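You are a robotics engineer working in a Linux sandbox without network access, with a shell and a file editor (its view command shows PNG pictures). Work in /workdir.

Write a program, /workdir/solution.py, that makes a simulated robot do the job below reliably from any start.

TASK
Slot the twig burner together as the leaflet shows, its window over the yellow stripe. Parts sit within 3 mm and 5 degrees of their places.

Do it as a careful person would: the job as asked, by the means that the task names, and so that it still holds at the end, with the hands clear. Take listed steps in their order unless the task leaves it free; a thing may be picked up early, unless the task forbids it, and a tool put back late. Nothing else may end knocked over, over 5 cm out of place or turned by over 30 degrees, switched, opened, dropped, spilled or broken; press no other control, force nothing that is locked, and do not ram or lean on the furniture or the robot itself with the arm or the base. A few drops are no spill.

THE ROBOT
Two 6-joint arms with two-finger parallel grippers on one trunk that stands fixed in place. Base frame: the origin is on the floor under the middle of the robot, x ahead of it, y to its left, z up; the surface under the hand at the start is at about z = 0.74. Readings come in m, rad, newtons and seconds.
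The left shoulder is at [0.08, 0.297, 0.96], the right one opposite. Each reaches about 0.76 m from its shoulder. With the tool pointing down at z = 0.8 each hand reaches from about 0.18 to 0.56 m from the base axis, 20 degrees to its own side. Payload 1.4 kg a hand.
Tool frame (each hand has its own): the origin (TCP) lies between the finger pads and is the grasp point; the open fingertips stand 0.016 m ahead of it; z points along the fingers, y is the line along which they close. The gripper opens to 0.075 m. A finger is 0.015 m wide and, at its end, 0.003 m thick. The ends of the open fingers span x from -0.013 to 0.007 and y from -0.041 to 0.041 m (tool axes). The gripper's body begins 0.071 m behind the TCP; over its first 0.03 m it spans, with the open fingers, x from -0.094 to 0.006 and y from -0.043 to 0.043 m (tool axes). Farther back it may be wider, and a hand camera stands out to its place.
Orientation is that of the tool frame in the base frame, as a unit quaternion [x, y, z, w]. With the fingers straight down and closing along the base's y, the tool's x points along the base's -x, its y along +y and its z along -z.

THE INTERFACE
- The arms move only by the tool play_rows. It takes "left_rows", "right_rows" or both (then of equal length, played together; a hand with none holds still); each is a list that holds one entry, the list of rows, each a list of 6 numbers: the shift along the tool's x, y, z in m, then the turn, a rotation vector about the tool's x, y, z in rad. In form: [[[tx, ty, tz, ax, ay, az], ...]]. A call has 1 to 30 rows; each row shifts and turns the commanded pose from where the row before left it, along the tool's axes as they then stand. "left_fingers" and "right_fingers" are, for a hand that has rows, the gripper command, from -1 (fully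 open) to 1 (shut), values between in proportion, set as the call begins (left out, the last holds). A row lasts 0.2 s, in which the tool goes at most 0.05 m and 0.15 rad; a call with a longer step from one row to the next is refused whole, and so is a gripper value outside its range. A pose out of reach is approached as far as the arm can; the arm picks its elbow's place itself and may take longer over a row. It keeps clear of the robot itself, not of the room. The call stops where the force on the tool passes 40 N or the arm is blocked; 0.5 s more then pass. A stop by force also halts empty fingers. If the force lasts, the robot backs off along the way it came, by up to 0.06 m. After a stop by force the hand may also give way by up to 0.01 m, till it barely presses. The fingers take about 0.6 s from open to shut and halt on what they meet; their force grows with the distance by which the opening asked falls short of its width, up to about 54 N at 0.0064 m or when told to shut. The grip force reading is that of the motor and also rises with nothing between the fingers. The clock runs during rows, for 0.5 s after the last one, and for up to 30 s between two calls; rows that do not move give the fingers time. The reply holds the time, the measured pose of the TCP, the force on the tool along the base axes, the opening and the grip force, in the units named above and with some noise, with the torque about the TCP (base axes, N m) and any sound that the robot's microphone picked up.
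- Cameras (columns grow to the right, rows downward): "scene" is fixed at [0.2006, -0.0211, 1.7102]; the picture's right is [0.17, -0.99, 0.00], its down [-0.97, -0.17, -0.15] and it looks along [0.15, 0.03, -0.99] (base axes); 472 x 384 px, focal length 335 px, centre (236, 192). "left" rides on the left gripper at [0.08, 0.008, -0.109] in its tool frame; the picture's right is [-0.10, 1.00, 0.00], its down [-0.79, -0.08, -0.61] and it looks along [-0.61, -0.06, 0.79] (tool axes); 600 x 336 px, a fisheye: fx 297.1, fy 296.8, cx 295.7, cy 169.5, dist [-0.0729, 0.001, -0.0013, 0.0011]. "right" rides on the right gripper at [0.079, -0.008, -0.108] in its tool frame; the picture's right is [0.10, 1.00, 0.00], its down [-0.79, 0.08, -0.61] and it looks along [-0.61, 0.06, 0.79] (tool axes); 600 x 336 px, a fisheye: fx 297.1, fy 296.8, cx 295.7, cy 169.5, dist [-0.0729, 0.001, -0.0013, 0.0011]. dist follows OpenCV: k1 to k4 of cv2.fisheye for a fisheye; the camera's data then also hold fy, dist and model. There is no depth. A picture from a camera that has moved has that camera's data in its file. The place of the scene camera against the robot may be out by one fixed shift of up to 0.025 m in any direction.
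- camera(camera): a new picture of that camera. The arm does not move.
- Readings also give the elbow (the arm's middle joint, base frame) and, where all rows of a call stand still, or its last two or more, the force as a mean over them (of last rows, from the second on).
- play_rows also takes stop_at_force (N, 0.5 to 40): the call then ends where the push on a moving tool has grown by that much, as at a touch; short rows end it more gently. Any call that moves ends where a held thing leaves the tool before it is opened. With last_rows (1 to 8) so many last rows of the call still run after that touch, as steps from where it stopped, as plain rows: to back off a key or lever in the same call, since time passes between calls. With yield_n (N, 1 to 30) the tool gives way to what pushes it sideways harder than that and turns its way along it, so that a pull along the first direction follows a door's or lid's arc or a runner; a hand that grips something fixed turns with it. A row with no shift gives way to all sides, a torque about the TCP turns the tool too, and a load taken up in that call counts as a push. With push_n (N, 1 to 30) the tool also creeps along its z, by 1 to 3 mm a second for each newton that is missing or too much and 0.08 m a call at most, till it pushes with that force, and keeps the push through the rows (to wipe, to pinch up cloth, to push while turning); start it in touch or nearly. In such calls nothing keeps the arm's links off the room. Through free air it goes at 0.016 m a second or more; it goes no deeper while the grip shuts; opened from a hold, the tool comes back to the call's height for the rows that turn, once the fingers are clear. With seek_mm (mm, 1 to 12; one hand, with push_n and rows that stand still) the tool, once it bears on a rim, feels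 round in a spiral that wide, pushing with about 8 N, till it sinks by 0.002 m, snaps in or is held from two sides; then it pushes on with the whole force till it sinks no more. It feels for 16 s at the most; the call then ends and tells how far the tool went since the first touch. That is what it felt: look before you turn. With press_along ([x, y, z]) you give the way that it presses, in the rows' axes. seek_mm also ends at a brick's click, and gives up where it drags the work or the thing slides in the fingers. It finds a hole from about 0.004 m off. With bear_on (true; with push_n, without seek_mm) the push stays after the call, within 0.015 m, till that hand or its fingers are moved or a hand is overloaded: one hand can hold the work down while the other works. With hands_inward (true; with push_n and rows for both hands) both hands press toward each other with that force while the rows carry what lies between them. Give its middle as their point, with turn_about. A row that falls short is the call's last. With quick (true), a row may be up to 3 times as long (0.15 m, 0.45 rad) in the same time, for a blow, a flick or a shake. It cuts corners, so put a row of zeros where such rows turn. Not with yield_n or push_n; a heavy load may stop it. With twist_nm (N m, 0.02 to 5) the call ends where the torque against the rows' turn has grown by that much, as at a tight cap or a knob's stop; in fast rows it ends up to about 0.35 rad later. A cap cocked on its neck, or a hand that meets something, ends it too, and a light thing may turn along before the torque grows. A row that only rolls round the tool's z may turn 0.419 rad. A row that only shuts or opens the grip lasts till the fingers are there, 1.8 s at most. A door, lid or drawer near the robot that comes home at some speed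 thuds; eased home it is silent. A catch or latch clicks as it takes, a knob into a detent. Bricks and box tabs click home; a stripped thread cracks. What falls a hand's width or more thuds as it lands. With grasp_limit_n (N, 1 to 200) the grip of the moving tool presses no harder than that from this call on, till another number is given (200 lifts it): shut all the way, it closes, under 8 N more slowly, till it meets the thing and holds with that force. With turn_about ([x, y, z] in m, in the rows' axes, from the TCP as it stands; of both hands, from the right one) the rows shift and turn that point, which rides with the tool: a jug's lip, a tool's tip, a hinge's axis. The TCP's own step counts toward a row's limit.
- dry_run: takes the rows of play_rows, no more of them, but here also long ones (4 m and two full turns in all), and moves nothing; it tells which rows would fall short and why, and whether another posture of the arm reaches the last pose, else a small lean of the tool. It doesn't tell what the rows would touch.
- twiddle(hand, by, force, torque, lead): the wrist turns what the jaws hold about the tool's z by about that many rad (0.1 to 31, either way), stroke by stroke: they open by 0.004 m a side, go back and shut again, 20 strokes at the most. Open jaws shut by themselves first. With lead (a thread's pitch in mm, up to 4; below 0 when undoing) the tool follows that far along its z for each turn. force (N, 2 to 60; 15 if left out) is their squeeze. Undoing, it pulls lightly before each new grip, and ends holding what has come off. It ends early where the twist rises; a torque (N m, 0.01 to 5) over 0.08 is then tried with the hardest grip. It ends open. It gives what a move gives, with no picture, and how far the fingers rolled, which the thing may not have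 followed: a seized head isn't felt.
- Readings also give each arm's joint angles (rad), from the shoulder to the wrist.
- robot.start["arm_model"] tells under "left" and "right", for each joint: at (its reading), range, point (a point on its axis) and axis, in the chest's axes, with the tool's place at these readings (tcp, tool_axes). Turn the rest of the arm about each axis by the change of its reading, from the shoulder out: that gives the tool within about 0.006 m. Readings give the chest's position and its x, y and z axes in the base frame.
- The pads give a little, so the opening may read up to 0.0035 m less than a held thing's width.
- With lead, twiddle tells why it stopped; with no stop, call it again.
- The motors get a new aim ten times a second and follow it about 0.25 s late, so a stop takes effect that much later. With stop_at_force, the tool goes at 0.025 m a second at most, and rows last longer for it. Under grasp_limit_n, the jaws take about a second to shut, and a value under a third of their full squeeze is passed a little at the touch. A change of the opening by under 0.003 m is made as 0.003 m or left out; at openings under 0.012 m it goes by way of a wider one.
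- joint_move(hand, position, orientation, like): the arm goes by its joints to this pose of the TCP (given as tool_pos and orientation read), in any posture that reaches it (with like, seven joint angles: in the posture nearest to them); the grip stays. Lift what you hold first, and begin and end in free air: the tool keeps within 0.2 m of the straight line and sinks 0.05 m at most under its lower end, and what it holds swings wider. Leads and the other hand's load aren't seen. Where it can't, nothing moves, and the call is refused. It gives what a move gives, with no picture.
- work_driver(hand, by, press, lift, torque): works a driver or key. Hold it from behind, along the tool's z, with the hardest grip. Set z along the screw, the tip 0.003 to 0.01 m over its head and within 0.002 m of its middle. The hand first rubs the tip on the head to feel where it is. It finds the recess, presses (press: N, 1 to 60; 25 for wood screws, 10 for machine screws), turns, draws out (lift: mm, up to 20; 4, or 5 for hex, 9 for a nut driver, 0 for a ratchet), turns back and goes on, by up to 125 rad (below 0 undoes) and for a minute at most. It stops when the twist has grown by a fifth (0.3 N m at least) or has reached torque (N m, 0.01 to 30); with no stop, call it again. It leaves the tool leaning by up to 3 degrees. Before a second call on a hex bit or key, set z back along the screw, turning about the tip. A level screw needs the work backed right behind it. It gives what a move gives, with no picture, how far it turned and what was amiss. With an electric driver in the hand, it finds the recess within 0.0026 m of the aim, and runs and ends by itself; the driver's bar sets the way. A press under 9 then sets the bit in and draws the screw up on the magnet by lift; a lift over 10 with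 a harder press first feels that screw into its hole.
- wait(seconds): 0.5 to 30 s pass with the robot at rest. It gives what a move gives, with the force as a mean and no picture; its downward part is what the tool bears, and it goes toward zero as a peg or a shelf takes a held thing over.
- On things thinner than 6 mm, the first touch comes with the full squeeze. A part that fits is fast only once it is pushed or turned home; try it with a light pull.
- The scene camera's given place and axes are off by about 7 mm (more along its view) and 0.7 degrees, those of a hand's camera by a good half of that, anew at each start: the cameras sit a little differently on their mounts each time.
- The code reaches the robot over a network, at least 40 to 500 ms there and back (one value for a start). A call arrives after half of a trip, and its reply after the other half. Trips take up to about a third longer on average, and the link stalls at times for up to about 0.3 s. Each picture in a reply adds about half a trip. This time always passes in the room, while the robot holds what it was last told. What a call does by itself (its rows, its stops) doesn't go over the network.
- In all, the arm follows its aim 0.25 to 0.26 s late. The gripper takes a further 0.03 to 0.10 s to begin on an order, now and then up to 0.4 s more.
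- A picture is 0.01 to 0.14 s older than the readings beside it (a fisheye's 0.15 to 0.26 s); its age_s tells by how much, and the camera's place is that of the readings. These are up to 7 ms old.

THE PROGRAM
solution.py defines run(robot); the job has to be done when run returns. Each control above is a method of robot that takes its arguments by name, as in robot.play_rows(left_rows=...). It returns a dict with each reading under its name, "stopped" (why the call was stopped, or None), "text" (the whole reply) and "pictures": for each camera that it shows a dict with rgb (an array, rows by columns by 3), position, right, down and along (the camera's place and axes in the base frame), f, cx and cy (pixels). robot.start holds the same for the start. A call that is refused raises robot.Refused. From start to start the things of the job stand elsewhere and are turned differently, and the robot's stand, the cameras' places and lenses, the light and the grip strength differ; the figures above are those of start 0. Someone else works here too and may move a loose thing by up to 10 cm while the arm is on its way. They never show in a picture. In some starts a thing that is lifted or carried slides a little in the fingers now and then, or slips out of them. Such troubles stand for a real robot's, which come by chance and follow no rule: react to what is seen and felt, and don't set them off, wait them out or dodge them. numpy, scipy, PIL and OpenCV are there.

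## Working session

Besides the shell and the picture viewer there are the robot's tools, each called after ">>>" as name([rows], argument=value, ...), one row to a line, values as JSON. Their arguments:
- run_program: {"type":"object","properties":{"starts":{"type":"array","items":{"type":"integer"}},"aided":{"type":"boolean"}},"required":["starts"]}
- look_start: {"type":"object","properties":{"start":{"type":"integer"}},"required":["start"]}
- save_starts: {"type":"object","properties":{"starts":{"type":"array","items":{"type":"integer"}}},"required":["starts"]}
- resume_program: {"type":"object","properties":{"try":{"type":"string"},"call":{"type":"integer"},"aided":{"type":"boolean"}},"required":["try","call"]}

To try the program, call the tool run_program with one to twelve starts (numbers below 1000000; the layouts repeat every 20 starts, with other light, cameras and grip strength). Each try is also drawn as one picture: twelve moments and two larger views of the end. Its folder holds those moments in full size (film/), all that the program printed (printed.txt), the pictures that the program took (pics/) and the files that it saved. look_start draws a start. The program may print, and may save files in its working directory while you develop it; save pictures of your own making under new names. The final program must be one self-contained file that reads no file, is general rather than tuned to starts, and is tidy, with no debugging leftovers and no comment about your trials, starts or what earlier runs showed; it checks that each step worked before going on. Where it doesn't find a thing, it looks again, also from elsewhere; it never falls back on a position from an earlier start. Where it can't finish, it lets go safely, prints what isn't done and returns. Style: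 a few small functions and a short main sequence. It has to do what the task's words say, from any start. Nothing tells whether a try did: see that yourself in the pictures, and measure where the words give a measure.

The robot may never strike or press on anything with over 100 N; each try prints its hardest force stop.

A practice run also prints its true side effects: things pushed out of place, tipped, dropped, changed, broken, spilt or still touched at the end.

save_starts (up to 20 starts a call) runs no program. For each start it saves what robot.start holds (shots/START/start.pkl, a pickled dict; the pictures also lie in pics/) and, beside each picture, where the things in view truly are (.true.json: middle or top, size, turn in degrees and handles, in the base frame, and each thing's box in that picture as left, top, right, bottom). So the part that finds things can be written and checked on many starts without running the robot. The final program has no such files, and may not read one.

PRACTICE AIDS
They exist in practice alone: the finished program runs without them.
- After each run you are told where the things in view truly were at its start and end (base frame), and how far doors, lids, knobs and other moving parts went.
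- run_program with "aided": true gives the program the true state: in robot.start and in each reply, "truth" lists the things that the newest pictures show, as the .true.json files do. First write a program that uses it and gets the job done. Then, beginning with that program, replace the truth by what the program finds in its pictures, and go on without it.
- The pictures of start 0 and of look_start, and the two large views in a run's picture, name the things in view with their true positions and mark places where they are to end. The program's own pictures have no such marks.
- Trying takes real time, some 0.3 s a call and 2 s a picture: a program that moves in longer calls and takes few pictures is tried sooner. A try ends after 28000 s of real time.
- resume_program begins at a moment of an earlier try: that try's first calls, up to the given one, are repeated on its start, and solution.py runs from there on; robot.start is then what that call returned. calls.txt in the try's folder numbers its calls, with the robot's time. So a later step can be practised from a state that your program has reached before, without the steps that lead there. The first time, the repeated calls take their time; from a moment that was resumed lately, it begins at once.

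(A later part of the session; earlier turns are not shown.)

```bash
cd /workdir && cat src/40_arm.py src/50_bench.py src/55_search.py
```

```text
# ---------------------------------------------------------------- arms

JOINTS = [0, 1, 3, 4, 5, 6]
HAND_BALLS = np.array([(x, y, -80, 24) for x in (-75, -45, -12) for y in (-40, 0, 40)]
                      + [(-44, 0, -122, 38), (82, 0, -112, 22), (50, 0, -118, 12), (20, 0, -118, 12)]) * MM
FINGER_BALLS = np.array([(3, 1, 9, 7), (-1, 2, -4, 10), (-4, 5, -22, 13), (-24, 4, -24, 13),
                         (-8, 11, -46, 17), (-40, 9, -46, 17), (-70, 9, -56, 17)]) * MM


class Chain:
    """The joints of an arm. Its methods take many postures or poses at a time."""

    def __init__(self, start, side):
        model = start['arm_model'][side]
        chest = pose(start['chest position'], np.array(start['chest axes']).T)
        self.at, self.limits = np.array(model['at'])[JOINTS], np.array(model['range'])[JOINTS]
        self.points = carry(chest, np.array(model['point'])[JOINTS])
        self.axes = unit(np.array(model['axis'])[JOINTS] @ chest[:3, :3].T)
        self.tool = chest @ pose(model['tcp'], Rotation.from_matrix(np.array(model['tool_axes']).T).as_matrix())
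        self.crossed = np.cross(self.axes[:, None], -np.eye(3))

    def forward(self, angles):
        """The tool's pose, and a point on each joint's axis with its direction."""
        turn = (angles - self.at)[..., None, None]
        joints = np.zeros(angles.shape + (4, 4)) + np.eye(4)
        joints[..., :3, :3] += np.sin(turn) * self.crossed + (1 - np.cos(turn)) * (self.crossed @ self.crossed)
        joints[..., :3, 3] = self.points - np.einsum('...jab,jb->...ja', joints[..., :3, :3], self.points)
        for j in range(1, 6):
            joints[..., j, :, :] = joints[..., j - 1, :, :] @ joints[..., j, :, :]
        points, axes = (np.einsum('...jab,jb->...ja', joints[..., :3, :3], v) for v in (self.points, self.axes))
        return joints[..., 5, :, :] @ self.tool, points + joints[..., :3, 3], axes

    def solve(self, goals, near=None, bent=0):
        """The joint angles for these poses, less `bent`, and how far each posture stays from the ends of the range."""
        goals = np.asarray(goals)
        if near is None:
            ahead = goals[..., :3, 3] - self.points[0]
            heading = np.arctan2(ahead[..., 1], ahead[..., 0])
            facing = np.arctan2(-goals[..., 0, 1], goals[..., 1, 1])
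            roll = (heading - facing + np.pi) % (2 * np.pi) - np.pi
            near = np.stack([heading, roll], -1) @ np.eye(6)[[0, 5]] * self.axes[0, 2] + (0, 0.5, 1.5, 0.8, 1.57, 0)
        angles = np.zeros(goals.shape[:-2] + (6,)) + near
        for _ in range(20):
            tool, points, axes = self.forward(angles)
            turn = Rotation.from_matrix(goals[..., :3, :3] @ np.swapaxes(tool[..., :3, :3], -1, -2)).as_rotvec()
            miss = np.concatenate([goals[..., :3, 3] - tool[..., :3, 3], turn], -1)
            if np.abs(miss).max() < 1e-6:
                break
            rates = np.concatenate([np.cross(axes, tool[..., None, :3, 3] - points), axes], -1)
            step = np.linalg.solve(rates @ np.swapaxes(rates, -1, -2) + 1e-5 * np.eye(6), rates @ miss[..., None])[..., 0]
            angles += step / np.maximum(1, np.abs(step).max(-1, keepdims=True) / 0.4)
        stretch = np.linalg.norm(points[..., 3, :] - points[..., 1, :], axis=-1)
        full = np.linalg.norm(np.diff(self.points[1:4], axis=0), axis=1).sum()
        hand = np.einsum('...ab,nb->...na', tool[..., :3, :], [(0.085, 0, -0.115, 1), (-0.08, 0, -0.08, 1), (0, 0, 0, 1)])
        upper = np.linspace(points[..., 1, :] - 0.04 * Z, points[..., 2, :], 6)
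        folded = np.linalg.norm(upper[..., None, :] - hand, axis=-1).min((0, -1))
        angles = angles - bent
        room = np.minimum(angles - self.limits[:, 0], self.limits[:, 1] - angles).min(-1)
        room = np.minimum(room, 10 * np.minimum(full - stretch, folded - 0.09))
        return angles, np.where(np.abs(miss).max(-1) < 1e-4, room, -1)


class Arm:
    """An arm with its camera. `read` is the tool's pose as the motors tell it, `tool` as it is believed to be."""

    ERRORS = np.r_[np.full(6, 0.02),                    # joint offsets
                   0, 0.003, 0.004, 0.015, 0.02, 0.01,  # sag for each N m of weight
                   np.full(6, 0.001),                   # backlash
                   np.full(6, 0.0012),                  # what changes with each move
                   doubt(3, 0.3),                       # the shoulder's place
                   doubt((3, 3, 5), 0.3)]               # the camera's place

    def __init__(self, robot, belief, side):
        self.robot, self.belief, self.side = robot, belief, side
        self.chain = Chain(robot.start, side)
        self.cells = belief.enrol(self, self.ERRORS)
        self.errors = np.zeros(len(self.cells))
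        self.errors[12] = 0.002
        self.angles, self.lash, self.held, self.grasp = self.chain.at, np.zeros(6), None, 0
        self.take(robot.start)
        self.aim = self.read
        self.mount = inverse(self.read) @ Picture(robot.start['pictures'][side]).given

    def correct(self, change):
        self.errors += change
        self.refresh()

    def bends(self, angles):
        """How the joints' true angles differ from these readings with each of the errors."""
        tool, points, axes = self.chain.forward(angles)
        centres = np.vstack([(points[1:3] + points[2:4]) / 2, points[4:], carry(tool, (-0.044, 0, -0.08)), tool[:3, 3]])
        weights = np.r_[15, 10, 5, 4, 7, self.held.weight if self.held else 0]
        torque = [axes[j] @ np.cross(centres - points[j], -Z)[max(j - 1, 0):].T @ weights[max(j - 1, 0):] for j in range(6)]
        return np.hstack([np.eye(6), np.diag(torque), np.diag(self.lash), np.eye(6)])

    def refresh(self):
        shoulder = pose(self.chain.points[0])
        self.base = stepped(shoulder, self.errors[24:30]) @ inverse(shoulder)
        bent, points, axes = self.chain.forward(self.angles + self.bend @ self.errors[:24])
        self.tool = self.base @ bent @ inverse(self.chain.forward(self.angles)[0]) @ self.read
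        self.rates = np.hstack([np.c_[np.cross(points, axes), axes].T @ self.bend, adjoint(shoulder)])

    def slopes(self):
        return self.belief.slopes(self.cells[:30], self.rates)

    def camera(self):
        """The camera's believed pose and its slopes."""
        place = stepped(self.tool @ self.mount, self.errors[30:])
        return place, self.slopes() + self.belief.slopes(self.cells[30:], adjoint(place))

    def take(self, reply):
        self.reply = reply
        self.opening = reply[self.side + '_width']
        self.shape = hand_shape(self.opening / MM)
        turn = Rotation.from_quat(reply[self.side + '_orientation']).as_matrix()
        self.arrive(pose(reply[self.side + '_tool_pos'], turn), np.array(reply[self.side + '_joint angles'])[JOINTS])

    def arrive(self, read, near):
        """Notes a new reading; the farther the joints went, the less of their last error holds."""
        angles = self.chain.solve(read, near)[0]
        went, self.angles, self.read = angles - self.angles, angles, read
        self.lash = np.clip(self.lash - went / 0.0022, -1, 1)
        kept = np.exp(-np.abs(went) / 0.01 - np.abs(went).max() / 0.03)
        passing, offsets = self.cells[18:24], self.cells[:6]
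        self.errors[18:24] *= kept
        self.belief.rewrite(passing, self.belief.slopes(passing, np.diag(kept)), np.diag((1 - kept ** 2) * self.ERRORS[18:24] ** 2))
        self.belief.cover[offsets, offsets] += np.abs(went) * 0.0015 ** 2
        self.bend = self.bends(angles)
        self.refresh()

    def posture(self, goal):
        """The readings of the joints at which the tool truly is at this pose."""
        angles = self.chain.solve(inverse(self.base) @ goal)[0]
        return angles - self.bends(angles) @ self.errors[:24]

    def postures(self, goals):
        """The same for many poses, more roughly, with the room that the joints have left."""
        return self.chain.solve(inverse(self.base) @ goals, bent=self.bend @ self.errors[:24])

    def play(self, aims, rest=1, opening=None, **options):
        """Plays one row to each of these poses and tells whether they all ran."""
        aims, lag = [self.aim] + list(aims), self.aim @ inverse(self.read)
        rows = [step_of(inverse(a) @ b).tolist() for a, b in zip(aims, aims[1:])] + [[0.] * 6] * rest
        if opening is not None:
            options[self.side + '_fingers'] = float(np.clip(1 - opening / 0.0375, -1, 1))
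        for first in range(0, len(rows), 30):
            self.take(self.robot.play_rows(**{self.side + '_rows': [rows[first:first + 30]]}, **options))
            stopped, short = self.reply['stopped'], 'out of reach' in self.reply['text']
            self.aim = self.read if stopped else lag @ self.read if short else aims[-1]
            if self.held and self.opening < self.grasp - 1.5 * MM:
                raise Slip
            if stopped or short:
                return False
        return True

    def sweep(self, aims, pace, turn=0.08, **options):
        """Takes the aim straight to each of these poses in turn."""
        way = [self.aim]
        for aim in aims:
            step = step_of(inverse(way[-1]) @ aim)
            way += between(way[-1], aim, int(max(np.linalg.norm(step[:3]) / pace, np.linalg.norm(step[3:]) / turn)) + 1)
        return self.play(way[1:], **options)

    def travel(self, postures, pace=0.035, **options):
        """Goes through these postures by the joints."""
        way, aims = [self.chain.solve(self.aim, self.angles)[0]] + list(postures), []
        if not self.held and np.abs(way[0] - self.angles).max() > 0.05:
            way[0], self.aim = self.angles, self.read
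        for a, b in zip(way, way[1:]):
            tools = self.chain.forward(np.linspace(a, b, 9))[0]
            steps = np.array([step_of(step) for step in inverse(tools[:-1]) @ tools[1:]])
            need = max(np.linalg.norm(steps[:, :3], axis=1).max() / pace, np.linalg.norm(steps[:, 3:], axis=1).max() / 0.13)
            aims += list(self.chain.forward(np.linspace(a, b, int(8 * need) + 2)[1:])[0])
        return self.play(aims, **options)

    def glide(self, goal, pace=0.015, **options):
        """Goes straight toward this pose, by as much as it now lacks."""
        angles = self.chain.solve(self.aim @ inverse(self.tool) @ goal, self.angles)[0]
        return self.sweep([self.chain.forward(np.clip(angles, *(self.chain.limits + (0.01, -0.01)).T))[0]], pace, **options)

    def settle(self, goal, within=1.2 * MM, tries=4):
        """Corrects what the soft joints leave over."""
        for _ in range(tries):
            miss = step_of(inverse(self.tool) @ goal)
            if np.linalg.norm(miss * (1, 1, 1, 0.08, 0.08, 0.08)) < within:
                break
            self.glide(goal)

    def grip(self, opening, **options):
        self.play([], rest=4, opening=opening, **options)

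    def balls(self, angles, opening, truly=True):
        """Balls (x, y, z, radius) round the arm, the hand, its fingers and its load, in many postures:
        where they truly are, or where the robot takes them to be."""
        tool, points, _ = self.chain.forward(angles + truly * self.bend @ self.errors[:24])
        finger = FINGER_BALLS + (0, opening / 2, 0, 0)
        hand = np.vstack([HAND_BALLS, finger, finger * (1, -1, 1, 1)] + ([self.held.balls()] if self.held and truly else []))
        links = [points[..., j, :] * (1 - t) + points[..., j + 1, :] * t for j in (1, 2) for t in np.arange(1, 6) / 5]
        links = np.stack(links[2:] + [points[..., 4, :]], -2)
        centres = np.concatenate([links, hand[:, :3] @ np.swapaxes(tool[..., :3, :3], -1, -2) + tool[..., None, :3, 3]], -2)
        radii = np.r_[np.full(links.shape[-2], 0.046), hand[:, 3]]
        centres = carry(self.base, centres) if truly else centres
        return np.concatenate([centres, np.broadcast_to(radii[:, None], centres.shape[:-1] + (1,))], -1)


# ---------------------------------------------------------------- looking

SIGHT_FLOOR = np.diag(doubt(0.08, 0.04) ** 2)
DECK = Shape(block(-360, 175, -450, 450, 798, 866), piece=1000)  # the most that the robot's deck may hide


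class Overhead(Body):
    """The fixed camera."""
    side = 'scene'

    def camera(self):
        return self.pose, self.slopes()


def relative(eye, body):
    """The believed pose of a body, or of a tool, in a camera's frame, and its slopes."""
    camera, slopes = eye.camera()
    place = body.tool if body is eye else body.pose
    return inverse(camera) @ place, adjoint(inverse(place)) @ (body.slopes() - slopes)


class Bench:
    """The robot and the things before it."""

    def __init__(self, robot):
        self.robot, self.belief, self.rng = robot, Belief(), np.random.default_rng(1)
        self.arms = [Arm(robot, self.belief, side) for side in ('left', 'right')]
        self.foot = Body(self.belief, 'foot plate', foot_shape(), stripe=STRIPE)
        self.parts = make_parts(self.belief, self.foot)
        self.combs = make_combs(self.belief, self.parts)
        self.leaflet = Body(self.belief, 'leaflet', Shape(block(0, 100, -240, 240, 0, 297), piece=200))
        self.overhead = Overhead(self.belief, 'scene camera', None)
        self.overhead.put(Picture(robot.start['pictures']['scene']).given, doubt(17, 0.7))
        self.wary, self.surveyed = True, False
        self.lenses = {arm: Picture(robot.start['pictures'][arm.side]) for arm in self.arms}

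    @property
    def bodies(self):
        return [body for body in [self.foot, self.leaflet] + self.combs + self.parts if body.place is not None]

    def other(self, arm):
        return self.arms[1 - self.arms.index(arm)]

    def covers(self, camera, but=None):
        """The shapes that may hide something, with their poses in the camera's frame."""
        back = inverse(camera)
        return ([(body.shape, back @ body.pose) for body in self.bodies if body is not but]
                + [(arm.shape, back @ arm.tool) for arm in self.arms if arm is not but])

    def riders(self, base):
        return [part for part in self.parts if part.berth and part.berth.base is base]

    def rack(self, base):
        """Believes the parts that stand in a comb or on the foot plate to be at their places in it."""
        for part in self.riders(base):
            part.put(part.berth.place, doubt((2 if base.wooden else 0.5, 0.4, 0.3), (0.8, 0.2, 0.3)), base)

    def jog(self, thing, shift):
        """Allows for a thing having slid on the table by about so many mm."""
        thing.loosen(doubt((shift, shift, 0), (0, 0, shift * 0.7)))
        self.rack(thing)

    def snap(self, eye):
        picture = Picture(self.robot.camera(camera=eye.side)['pictures'][eye.side])
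        if eye in self.arms:
            eye.arrive(picture.given @ inverse(eye.mount), eye.angles)
        return picture

    def chart(self, picture, eye, but=()):
        cube = np.vstack([np.eye(3), -np.eye(3)])
        covers = [carry(body.pose, body.shape.a) for body in self.bodies if body not in but]
        covers += [ball[:3] + ball[3] * cube for arm in self.arms if arm is not eye for ball in arm.balls(arm.angles, arm.opening)]
        return Chart(picture, eye.camera()[0], covers)

    def search(self, picture, eye, body, moved=True):
        """Looks for a thing all over a picture, and tells whether it was there."""
        riders, camera = self.riders(body), eye.camera()[0]
        score, place = self.chart(picture, eye, [body] + riders if moved else self.bodies).find(body, riders)
        say('  search', eye.side, body.name, round(float(score), 2), step_of(place)[[0, 1, 5]] * (1e3, 1e3, 1 / DEG))
        if score < 0.28:
            return False
        if moved:
            body.put(place, doubt((60, 60, 0.2), (0.1, 0.1, 20)))
        sight = unit(carry(inverse(place), camera[:3, 3]))
        firm = block_diag((np.eye(3) - np.outer(sight, sight)) / 0.004 ** 2, np.diag(Z) / (2.5 * DEG) ** 2)
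        self.belief.learn(lambda: relative(eye, body), inverse(camera) @ place, firm)
        self.rack(body)
        return True

    def sight(self, picture, arm, body):
        """Matches a body, or the arm's own fingers, to a picture and learns from it.
        Tells whether it was there, or None if too little of it can be seen."""
        place, slopes = relative(arm, body)
        spread = self.belief.spread(slopes) + 4 * SIGHT_FLOOR
        covers = self.covers(arm.camera()[0], body)
        for turn in range(4):
            edges = Edges(picture, body.shape, place, covers + [(body.shape, place)])
            if len(edges.index) < 12:
                return None
            edges.match(spread, self.rng)
            place = stepped(place, edges.step)
            spread = inverse(edges.firm / 60 + inverse(spread))
            if np.abs(edges.slope @ edges.step).max() < 1.5:
                break
        self.last = edges
        camera = arm.camera()[0]
        hidden = DECK.hides(camera[:3, 3], carry(camera @ place, body.shape.point[edges.index])) & (edges.size[:, 0] < 0.03)
        matched = edges.share.sum(1)[~hidden]
        edges.quality = matched.sum() / max(len(matched), 1)
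        if len(matched) < 12 or matched.mean() < 0.5:
            return False if len(matched) > 30 else None
        firm = np.linalg.solve(np.eye(6) + edges.firm @ SIGHT_FLOOR, edges.firm)
        self.belief.learn(lambda: relative(arm, body), place, firm)
        return True

    def look(self, arm, *bodies):
        """Takes a picture and sights the foot plate and these bodies; tells for each whether it was there."""
        picture = self.snap(arm)
        return {body: self.sight(picture, arm, body) for body in dict.fromkeys((self.foot,) + bodies)}

    def blur(self, arm, tool, bodies, focus):
        """How unsure the bodies' poses round a point would stay after a picture from this pose of the tool."""
        camera = tool @ inverse(arm.tool) @ arm.camera()[0]
        covers = self.covers(camera, arm) + [(arm.shape, inverse(camera) @ tool), (DECK, inverse(camera))]
        total = 0
        for body in bodies:
            slope = Edges(self.lenses[arm], body.shape, inverse(camera) @ body.pose, covers).slope
            lever = adjoint(pose(-carry(inverse(body.pose), focus)))
            left = lever @ inverse(slope.T @ slope / 2 + np.diag(doubt(3, 3) ** -2)) @ lever.T
            total += np.diag(left) @ (1, 1, 0.5, 0.002, 0.002, 0.003)
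        return np.sqrt(total)


# ---------------------------------------------------------------- searching the table

CELL = 2.5 * MM
MAP = np.stack(np.meshgrid(np.arange(0.12, 0.82, CELL), np.arange(-0.52, 0.52, CELL), [TABLE], indexing='ij'), -1)[:, :, 0]


class Chart:
    """A picture laid out as maps of level planes over the table, leaving out what known shapes cover."""

    def __init__(self, picture, camera, covers):
        self.picture, self.back, self.levels = picture, inverse(camera), {}
        self.free = np.ones(picture.rgb.shape[:2], np.float32)
        for points in covers:
            points = carry(self.back, points)
            if np.any(points[:, 2] > 0.02):
                outline = cv2.convexHull(np.int32(picture.project(points[points[:, 2] > 0.02])))
                cv2.fillConvexPoly(self.free, outline, 0)

    def level(self, height):
        """The tones at this height, where they count, and the direction of their edges as a doubled angle."""
        if height not in self.levels:
            points = carry(self.back, MAP + height * Z)
            pixels = self.picture.project(points)
            tones = self.picture.read(self.picture.tones, pixels)
            shown = self.picture.read(self.free, pixels) * self.picture.shows(pixels) * (points[..., 2] > 0)
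            bright = cv2.GaussianBlur(tones[..., :1], (0, 0), 1.5)[..., None] + 6
            down, along = np.gradient(cv2.GaussianBlur(tones, (0, 0), 0.5), axis=(0, 1))
            slope = (down + 1j * along) / bright
            grain = (slope ** 2).sum(2) / ((np.abs(slope) ** 2).sum(2) + 0.06 ** 2) * shown
            self.levels[height] = tones, shown, cv2.GaussianBlur(np.dstack([grain.real, grain.imag]), (0, 0), 0.7)
        return self.levels[height]

    def warmth(self, patch, turn):
        """For each place, how much of a patch (x0, x1, y0, y1 in mm) round it is wooden or yellow."""
        tones, shown, _ = self.level(0.016)
        warm = np.clip(tones[..., 1] / (tones[..., 0] + 3) * 2.5 - 0.3, 0, 1) * shown
        spots = (np.linspace(*patch[:2], 40)[:, None] + 1j * np.linspace(*patch[2:], 40)).ravel() * MM
        return gathered(warm, spots * turn, 1 / len(spots))

    def find(self, body, riders):
        """How well a body with the parts that stand in it fits at best, and its pose on the table there."""
        points, reaches = upper_edges([(body.shape, np.eye(4))] + [(part.shape, part.berth.place) for part in riders])
        heights, half = np.round(points[:, 2] / 0.008) * 0.008, body.shape.half / MM
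        best = (-1, None)
        for yaw in np.arange(-180, 180, 5) if body.stripe else np.arange(-90, 90, 5):
            turn = np.exp(1j * yaw * DEG)
            warm = np.minimum(self.warmth((-half[0], half[0], -half[1], half[1]), turn), 0.3)
            score = 0.3 * self.warmth(body.stripe, turn) - 0.25 if body.stripe else warm - 0.3 if body.wooden else -warm
            normals = -(reaches * turn) ** 2 / np.abs(reaches) / np.abs(reaches).sum()
            for height in set(heights):
                here, grain = heights == height, self.level(height)[2]
                spots = points[here] @ (1, 1j, 0) * turn
                score += gathered(grain[..., 0], spots, normals[here].real) + gathered(grain[..., 1], spots, normals[here].imag)
            if score.max() > best[0]:
                best = score.max(), pose(MAP.reshape(-1, 3)[score.argmax()], yaw * DEG * Z)
        return best

    def leaflet(self):
        """The middle of the leaflet's lower edge, with y along that edge."""
        tones, shown, _ = self.level(0)
        far = (MAP[..., 0] > 0.45) & (shown > 0.5)
        pale = tones[..., 0] - 3 * np.abs(tones[..., 1] - 0.03 * tones[..., 0])
        white = np.uint8(far & (pale > 0.65 * np.percentile(pale[far], 92)))
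        white = cv2.morphologyEx(cv2.morphologyEx(white, cv2.MORPH_OPEN, np.ones((2, 2))), cv2.MORPH_CLOSE, np.ones((5, 5)))
        labels, sizes = cv2.connectedComponentsWithStats(white)[1:3]
        spots = MAP[labels == 1 + sizes[1:, 4].argmax()][:, :2] @ (1, 1j)
        rims = []
        for yaw in np.arange(-30, 30.1, 1) * DEG:
            turned = spots * np.exp(-1j * yaw)
            front = np.percentile(turned.real, 0.5)
            near = turned.imag[turned.real < front + 0.012]
            rims.append((len(near), yaw, (front + 1j * (near.min() + near.max()) / 2) * np.exp(1j * yaw)))
        _, yaw, middle = max(rims, key=lambda rim: rim[0])
        return pose((middle.real, middle.imag, TABLE), yaw * Z)


def upper_edges(group):
    """Points on the edges that a group of shapes shows from above, and the edges' directions as x + iy."""
    points, reaches = [], []
    for shape, place in group:
        seen = np.maximum(shape.normal[shape.face[shape.edge], 2], shape.normal[shape.beside[shape.edge], 2]) > 0.9
        for other, other_place in group:
            back = inverse(other_place)
            seen &= ~other.hides(carry(back, 2 * Z), carry(back @ place, shape.point))
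        points += [carry(place, shape.point + share * shape.reach)[seen] for share in (-2 / 3, 0, 2 / 3)]
        reaches += [shape.reach[seen]] * 3
    return np.vstack(points), np.vstack(reaches) @ (1, 1j, 0)


def gathered(image, spots, weights):
    """For each cell of a map, the weighted sum of the map at these spots (x + iy) round it."""
    radius = int(np.abs(spots).max() / CELL) + 2
    cells, kernel = np.round(spots / CELL) + radius * (1 + 1j), np.zeros((2 * radius + 1,) * 2, np.float32)
    np.add.at(kernel, (cells.real.astype(int), cells.imag.astype(int)), weights)
    return cv2.filter2D(np.float32(image), -1, kernel, borderType=cv2.BORDER_CONSTANT)
```

```bash
cd /workdir && cat src/60_plan.py src/65_fitting.py
```

```text
# ---------------------------------------------------------------- planning

TOP = ((0.5, 0, TABLE - 0.5), (1, 1, 0.5))
TRUNK = [((-0.1, 0, 0.826), (0.262, 0.45, 0.028)), ((0, 0, 1), (0.07, 0.07, 1))]  # the deck and the mast
UNSEEN = ((0.5, 0, TABLE), (0.33, 0.5, 0.16))  # where things may stand that have not been found

Grip = namedtuple('Grip', 'arm hold leaning span flip')


def box_gap(balls, boxes):
    """How far each set of balls stays from these boxes, each given by its pose and its half sizes."""
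    gap = np.full(balls.shape[:-1], 1.)
    for place, half in boxes:
        out = np.abs(carry(inverse(place), balls[..., :3])) - half
        gap = np.minimum(gap, np.linalg.norm(np.maximum(out, 0), axis=-1) + np.minimum(out.max(-1), 0))
    return (gap - balls[..., 3]).min(-1)


def clearance(bench, arm, angles, opening, skip=(), keep_out=(), fingers=True):
    """How far the arm stays in each posture from the table, the things on it, the trunk and the other arm."""
    balls, other = arm.balls(angles, opening), bench.other(arm)
    trunk = [(pose(middle), half) for middle, half in TRUNK]
    boxes = [(pose(middle), half) for middle, half in [TOP] + [UNSEEN] * bench.wary]
    boxes += [body.box for body in bench.bodies if body.holder is not arm and body not in skip]
    gaps = [box_gap(balls if fingers else balls[..., :9 + len(HAND_BALLS), :], boxes), box_gap(balls, trunk),
            box_gap(arm.balls(angles, opening, truly=False), trunk) - 0.008]
    for ball in [] if other in skip else np.vstack([other.balls(other.angles, other.opening), *keep_out]):
        gaps.append((np.linalg.norm(balls[..., :3] - ball[:3], axis=-1) - balls[..., 3]).min(-1) - ball[3] - 0.018)
    return np.min(gaps, 0)


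def waypoints(bench, arm, ends):
    """Postures above and round the ends of a way and between them, with the hand tilted as at the ends or more."""
    tools = arm.chain.forward(ends)[0]
    middles = [pose((tools[0, :3, 3] + tools[1, :3, 3]) / 2, tool[:3, :3]) for tool in tools]
    anywhere = [pose(bench.rng.uniform((0.22, -0.35, 0.9), (0.5, 0.35, 1.08)), tool[:3, :3]) for tool in list(tools) * 20]
    vias = []
    for tool in list(tools) + middles:
        back = unit((arm.chain.points[0] - tool[:3, 3]) * (1, 1, 0))
        side = np.cross(Z, back)
        for up, lean in ((0.025, 0), (0.05, 0), (0.09, 0), (0.13, 0), (0.18, 0), (0.06, 0.2), (0.1, 0.35), (0.15, 0.5)):
            for away in (0 * back, 0.05 * back, 0.11 * back, 0.07 * side, -0.07 * side):
                vias.append(pose(tool[:3, 3] + up * Z + away, lean * side) @ pose(turn=tool[:3, :3]))
    angles, room = arm.chain.solve(vias + anywhere)
    return angles[room > 0.08]


def route(bench, arm, goal, opening):
    """The postures of a short free way to this posture, or None."""
    def gaps(angles):
        return clearance(bench, arm, angles, opening)

    ends = np.array([arm.angles, goal])
    spots, tight = arm.chain.forward(ends)[0][:, :3, 3], gaps(ends)
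    for margin in (0.022, 0.012):
        nodes = np.vstack([ends, waypoints(bench, arm, ends)])
        gap = np.r_[1, 1, gaps(nodes[2:])]
        nodes, gap = nodes[gap > margin], gap[gap > margin]
        length = np.linalg.norm((nodes[:, None] - nodes) * (4, 4, 3, 2, 1.5, 1), axis=2)
        cost = length + 0.3 + 10 * np.maximum(0.06 - gap, 0)
        free = set()
        for _ in range(400):
            before = dijkstra(cost, indices=0, return_predecessors=True)[1]
            if before[1] < 0:
                break
            way = [1]
            while way[0]:
                way.insert(0, before[way[0]])
            for a, b in set(zip(way, way[1:])) - free:
                angles = np.linspace(nodes[a], nodes[b], int(length[a, b] * 8) + 5)
                gone = np.linalg.norm(arm.chain.forward(angles)[0][:, None, :3, 3] - spots, axis=2)
                if np.any(gaps(angles) < np.minimum(margin, (tight - 0.002 + 0.15 * gone).min(1))):
                    cost[a, b] = cost[b, a] = 0
                    cost[[a, b]] *= 1.03
                    break
                free.add((a, b))
            else:
                return nodes[way[1:]]


def go(bench, arm, goal, opening=None):
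    """Takes the tool to this pose through free air."""
    for _ in range(3):
        way = route(bench, arm, arm.posture(goal), max(arm.opening, opening or 0))
        if way is None:
            continue
        if arm.travel(way, pace=0.025 if arm.held else 0.04, rest=2, opening=opening):
            return
        if np.linalg.norm(step_of(inverse(arm.tool) @ goal) * (1, 1, 1, 0.1, 0.1, 0.1)) < 0.02:
            return
    raise Trouble(f'the {arm.side} hand finds no free way')


def park(bench, arm):
    side = np.sign(arm.chain.points[0, 1])
    goal = pointing((0.29, 0.41 * side, 1), 15 * side, 10)
    if np.linalg.norm(arm.tool[:3, 3] - goal[:3, 3]) > 0.04:
        go(bench, arm, goal)


def watch(bench, arm, bodies, focus, keep_out=()):
    """Takes the arm's camera to where it sees these bodies best round a point; tells whether it got there."""
    tools = []
    for yaw in range(-165, 181, 15):
        for pitch in range(0, 61, 12):
            for distance, tilt in ((0.16, 18), (0.2, 12), (0.2, 24), (0.25, 18), (0.25, 30), (0.32, 24), (0.36, 20)):
                spot = arm.mount[:3, 3] + distance * np.array([-np.sin(tilt * DEG), 0, np.cos(tilt * DEG)])
                tools.append(pointing(focus, yaw, pitch) @ pose(-spot))
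    tools = np.array(tools)
    angles, room = arm.postures(tools)
    tools, angles = tools[room > 0.12], angles[room > 0.12]
    free = clearance(bench, arm, angles, 0.075, keep_out=keep_out) > 0.02
    tools = bench.rng.permutation(tools[free])[:70]
    for tool in sorted(tools, key=lambda tool: bench.blur(arm, tool, bodies, focus))[:8]:
        with suppress(Trouble):
            go(bench, arm, tool, 0.075)
            return True
    return False


def headroom(bench, part):
    """How far a part has to rise to be clear of what it stands in."""
    points = carry(part.pose, part.shape.point)
    balls = np.c_[points, np.full(len(points), MM)]
    tops = [carry(body.pose, body.shape.a)[:, 2].max() for body in bench.bodies
            if body is not part and box_gap(balls, [body.box]) < 0]
    return max(tops, default=TABLE + 0.012) - points[:, 2].min() + 0.018


def strain(bench, arm, part, tools, lift):
    """A cost for holding the part at each of these tool poses and so much higher; infinite where it cannot be done."""
    angles, room = arm.postures(np.concatenate([tools, raised(tools, lift)]))
    opening = min(max(part.spans) * MM + 0.02, 0.075)
    gap = clearance(bench, arm, angles, opening, [part, bench.other(arm)], fingers=False)
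    for posture in part.barred:
        room[np.abs(angles - posture).max(1) < 0.12] = 0
    room, gap = room.reshape(2, -1).min(0), gap.reshape(2, -1).min(0)
    return np.where((room > 0.03) & (gap > 0.003), 6 * np.maximum(0.25 - room, 0) + 60 * np.maximum(0.02 - gap, 0), np.inf)


def best_grip(bench, part, berth):
    """The best way to take a part and set it on this berth, or None."""
    options = list(product(range(0, 360, 180 // len(part.spans)), range(-25, 61, 5), part.shifts))
    holds = np.array([part.grip(*option) for option in options])
    base = np.array([abs(pitch - 15) / 30 + (yaw % 180) / 120 + abs(shift) / 60 for yaw, pitch, shift in options])
    best = (np.inf, None)
    for arm in bench.arms:
        picks = {lean: strain(bench, arm, part, part.pose @ part.leaning(lean) @ holds, headroom(bench, part)) + abs(lean) / 20
                 for lean in part.leans}
        seats = {flip: strain(bench, arm, part, berth.base.pose @ berth.place @ pose(turn=flip * DEG * Z) @ holds, berth.entry + 0.02)
                 for flip in (0, 180)}
        for lean, flip in product(picks, seats):
            cost = base + picks[lean] + seats[flip]
            index = cost.argmin()
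            if cost[index] < best[0]:
                span = part.spans[options[index][0] % 180 // 90] * MM
                best = cost[index], Grip(arm, holds[index], part.leaning(lean), span, pose(turn=flip * DEG * Z))
                chosen = options[index] + (lean, round(float(picks[lean][index]), 1), round(float(seats[flip][index]), 1))
    if best[1]: say('  grip', best[1].arm.side, chosen)
    return best[1]


# ---------------------------------------------------------------- slotting in

def facing(part, berth):
    """The pose of a berth, turned whichever way round lies nearer to the part."""
    place = berth.base.pose @ berth.place
    return place if place[:3, 0] @ part.pose[:3, 0] > 0 else place @ pose(turn=np.pi * Z)


def sits(part, berth):
    """Whether the part's lower end is believed to be down in this berth."""
    corners = np.array(list(product((-1, 1), (-1, 1), (0,)))) * part.shape.half
    miss = (carry(inverse(facing(part, berth)) @ part.pose, corners) - corners) / MM
    return np.abs(miss).max() < 3.5 and miss[:, 2].mean() < 2


class Fitting:
    """Moves a held part about a berth. Offsets are in mm and degrees, and count from where its leading corner
    is level with the rim; x and y point to the two walls that this corner is to find."""

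    def __init__(self, bench, part, berth, flip):
        self.bench, self.part, self.arm, self.berth = bench, part, part.holder, berth
        self.place, self.depth, self.eyes = berth.place @ flip, berth.entry / MM, []
        self.sides = bench.parts[3:5] if berth is part.seat and part in bench.parts[5:7] else []
        self.cornered = berth is part.seat and part.corner.any()
        aside = self.place[:3, 3] * (1, 1, 0)
        outward = self.place[:3, 1] @ (aside if aside.any() else carry(inverse(berth.base.pose), self.arm.chain.points[0]))
        self.signs = np.array([np.sign(inverse(part.place)[0, 0]), np.sign(outward) or 1, 1])
        self.corner = pose(part.corner * self.signs)

    @property
    def rim(self):
        return raised(self.berth.base.pose @ self.place, self.berth.entry) @ self.corner

    @property
    def offset(self):
        return (inverse(self.rim) @ self.part.pose @ self.corner)[:3, 3] * self.signs / MM

    def goal(self, x, y, z, roll=0, pitch=0):
        """The tool's pose for these offsets. Where the slits guide the part, they are left some play to do so."""
        step = np.r_[self.signs * (x, y, z) * MM, -roll * self.signs[1] * DEG, pitch * self.signs[0] * DEG, 0]
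        if self.sides and self.eyes and self.offset[2] < -10:
            play = doubt((0, 1, 0), (0.7, 0, 0.7))
            step += np.clip(step_of(inverse(self.rim) @ self.part.pose @ self.corner) - step, -play, play)
        return stepped(self.rim, step) @ inverse(self.part.place @ self.corner)

    def post_lookout(self):
        """Brings the free hand's camera to where it sees the part go in, if there is such a place."""
        other, self.eyes = self.bench.other(self.arm), []
        tools = [self.goal(0, 0, z) for z in (-self.depth, -self.depth / 2, 35)] + [self.goal(0, 0, 0, 6, 5)]
        swept = [self.arm.balls(self.arm.posture(tool), 0.03) for tool in tools]
        found = watch(self.bench, other, [self.part, self.berth.base] + self.sides, self.rim[:3, 3], swept)
        self.eyes = [other] * found + [self.arm]

    def line_up(self):
        """Sights the held part and its berth; tells whether the berth is still about where it was."""
        bench, base = self.bench, self.berth.base
        for shift in (0.7, 4):
            bench.jog(base, shift)
            for side in self.sides:
                side.loosen(doubt(0.3, (0.3 if bench.parts[5].done else 3, 0, 0.3)))
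            seen = [bench.look(eye, base, self.part, *(self.sides or bench.riders(base)))[base] for eye in self.eyes]
            if True in seen or False not in seen:
                return True
        return False

    def hover(self, *offsets):
        """Comes down to these offsets in free air, and notes how far the aim then lies from the tool."""
        goal = self.goal(*offsets)
        self.arm.glide(raised(goal, 7 * MM))
        self.arm.settle(raised(goal, 5 * MM), 1.5 * MM, 2)
        self.arm.glide(goal, pace=3 * MM)
        self.lag = self.arm.aim @ inverse(self.arm.tool)

    def relax(self):
        """Stops pressing."""
        self.arm.sweep([self.lag @ self.arm.tool], 8 * MM)

    def back_out(self):
        self.relax()
        for level in np.linspace(self.offset[2], 18, int(abs(self.offset[2] - 18) / 30) + 2)[1:]:
            self.arm.glide(self.goal(*self.offset[:2] * (1, not self.sides), level + 4), pace=8 * MM)

    def aim(self, x, y, z, roll=0, pitch=0, bear_x=0, bear_y=0):
        """The aim for these offsets. To bear sideways, the wrist is told to swing the corner so much farther."""
        rim, wrist = self.rim, self.arm.chain.forward(self.arm.angles)[1][4]
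        swing = np.cross(rim[:3, :3] @ (self.signs * (bear_x, bear_y, 0) * MM), Z) / (wrist[2] - rim[2, 3])
        rise = max(np.cross(swing, rim[:3, 3] - wrist)[2], 0)
        return pose(wrist - rise * Z, swing) @ pose(-wrist) @ self.lag @ self.goal(x, y, z, roll, pitch)

    def push(self, *stops, pace=2.5 * MM):
        """Aims at these offsets in turn; the soft joints yield to what the part meets."""
        self.arm.sweep([self.aim(*stop) for stop in stops], pace, 0.02)
        say('    ', np.array(stops[-1]), self.offset)
        return self.offset

    def find_wall(self, tilt):
        """Draws the leading corner across the rim until it drops in and meets the wall."""
        landed = self.push((-3, -3, -3.5, *tilt))[2]
        for bear in range(6, 31, 6) if landed < 3 else ():
            _, across, height = self.push((-3, -3, -3.5 - bear / 15, *tilt, 0, bear), pace=1.2 * MM)
            dropped = height < min(landed - 0.9, 0.3) or height < -2.5
            if across > (-1 if dropped else 5):
                return dropped
        return landed < 3

    def corner_first(self, roll=5, pitch=4):
        """Sets one corner into the pocket, draws it to the two walls and then rights the part."""
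        self.arm.glide(self.goal(-3, 2, 11, roll, pitch), pace=8 * MM)
        self.hover(-3, -3, 3, roll, pitch)
        if not self.find_wall((roll, pitch)) or self.push((-3, 0, -6, roll, pitch, 0, 8), (-3, 0, -9, roll, pitch, 0, 3))[2] > -1:
            return
        for bear in (12, 19, 26):
            if self.push((0, 0, -8, roll, pitch, bear, 4))[0] > -1.7:
                break
        firm = 8 if self.part.corner[1] > 0.02 else 3
        self.push((0, 0, -9, 0, pitch, bear, firm), (0, 0, -12, 0, -0.5, bear - 3, firm), (0, 0, -self.depth - 9))

    def lower(self, x, z, y=0, pitch=0):
        """Steers down to this height, and tells whether it got there."""
        for level in np.linspace(self.offset[2], z, int(abs(self.offset[2] - z) / 14) + 2)[1:]:
            for _ in range(2):
                self.arm.glide(self.goal(x, y, level, 0, pitch), pace=4 * MM)
                say('     lower', detail(self), np.array([x, y, level, pitch]), self.offset)
                if self.offset[2] < level + 3.5:
                    break
            else:
                self.relax()
                return False
        return True

    def steer(self, *offsets):
        self.arm.settle(self.goal(*offsets), 1 * MM)
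        say('     steer', detail(self), np.array(offsets), self.offset)

    def ease(self, x, z, pitch=0):
        """Lowers the part; where it jams, backs off a little and goes on."""
        for _ in range(3):
            if self.lower(x, z, 0, pitch):
                return True
            self.steer(x, 0, self.offset[2] + 8, 0, pitch)
        return False

    def straight(self):
        """Sets the part down level, and where it stays on the rim tries again a little to either side."""
        self.hover(0, 0, 4)
        for y in (0, 0.8, -0.8, 1.6, -1.6):
            self.steer(0, y, 2.5)
            if self.lower(0, -5.5, y):
                return self.lower(0, -self.depth - 3)

    def face(self, side):
        """Makes the slit for this side plate the leading corner; returns the offset at which that plate meets it."""
        spots = carry(inverse(self.berth.base.pose @ self.place) @ side.pose, np.array([(-48, 0, 62), (48, 0, 62)]) * MM)
        along = spots[np.abs(spots[:, 1]).argmin(), 0]
        self.signs[0] = np.sign(along)
        self.corner = pose(48 * MM * self.signs[0] * X)
        return abs(along) / MM - 48

    def catch(self, side, pitch):
        """Brings a slit over its side plate, which any touch may tip, and lowers it onto that plate."""
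        x = self.face(side)
        for turn in range(8):
            if abs(x - self.offset[0]) > 1 or not -54 < self.offset[2] < -47:
                self.steer(x, 0, -51, 0, pitch)
            self.line_up()
            x = self.face(side)
            say('     side', np.array([x]), self.offset)
            if abs(x - self.offset[0]) < 1.2 + turn / 6 and self.lower(x, -63, pitch=pitch):
                return True
        return False

    def interlock(self, pitch=5):
        """Slides an end plate down the slits of the side plates: a little to one side, so that their mouths guide
        its lower edge, and tilted, so that its own slits catch one plate after the other."""
        second, first = sorted(self.sides, key=self.face)
        x = max(self.face(first), 5)
        self.hover(x, 0, 5, 0, pitch)
        self.steer(x, 0, 4, 0, pitch)
        if self.ease(x, -49, pitch) and self.catch(first, pitch) and self.catch(second, -pitch) and self.ease(0, -110):
            self.lower(0, -114)

    def insert(self):
        """Tells whether the part has gone all the way down."""
        self.interlock() if self.sides else self.corner_first() if self.cornered else self.straight()
        return self.offset[2] < 3 - self.depth
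```

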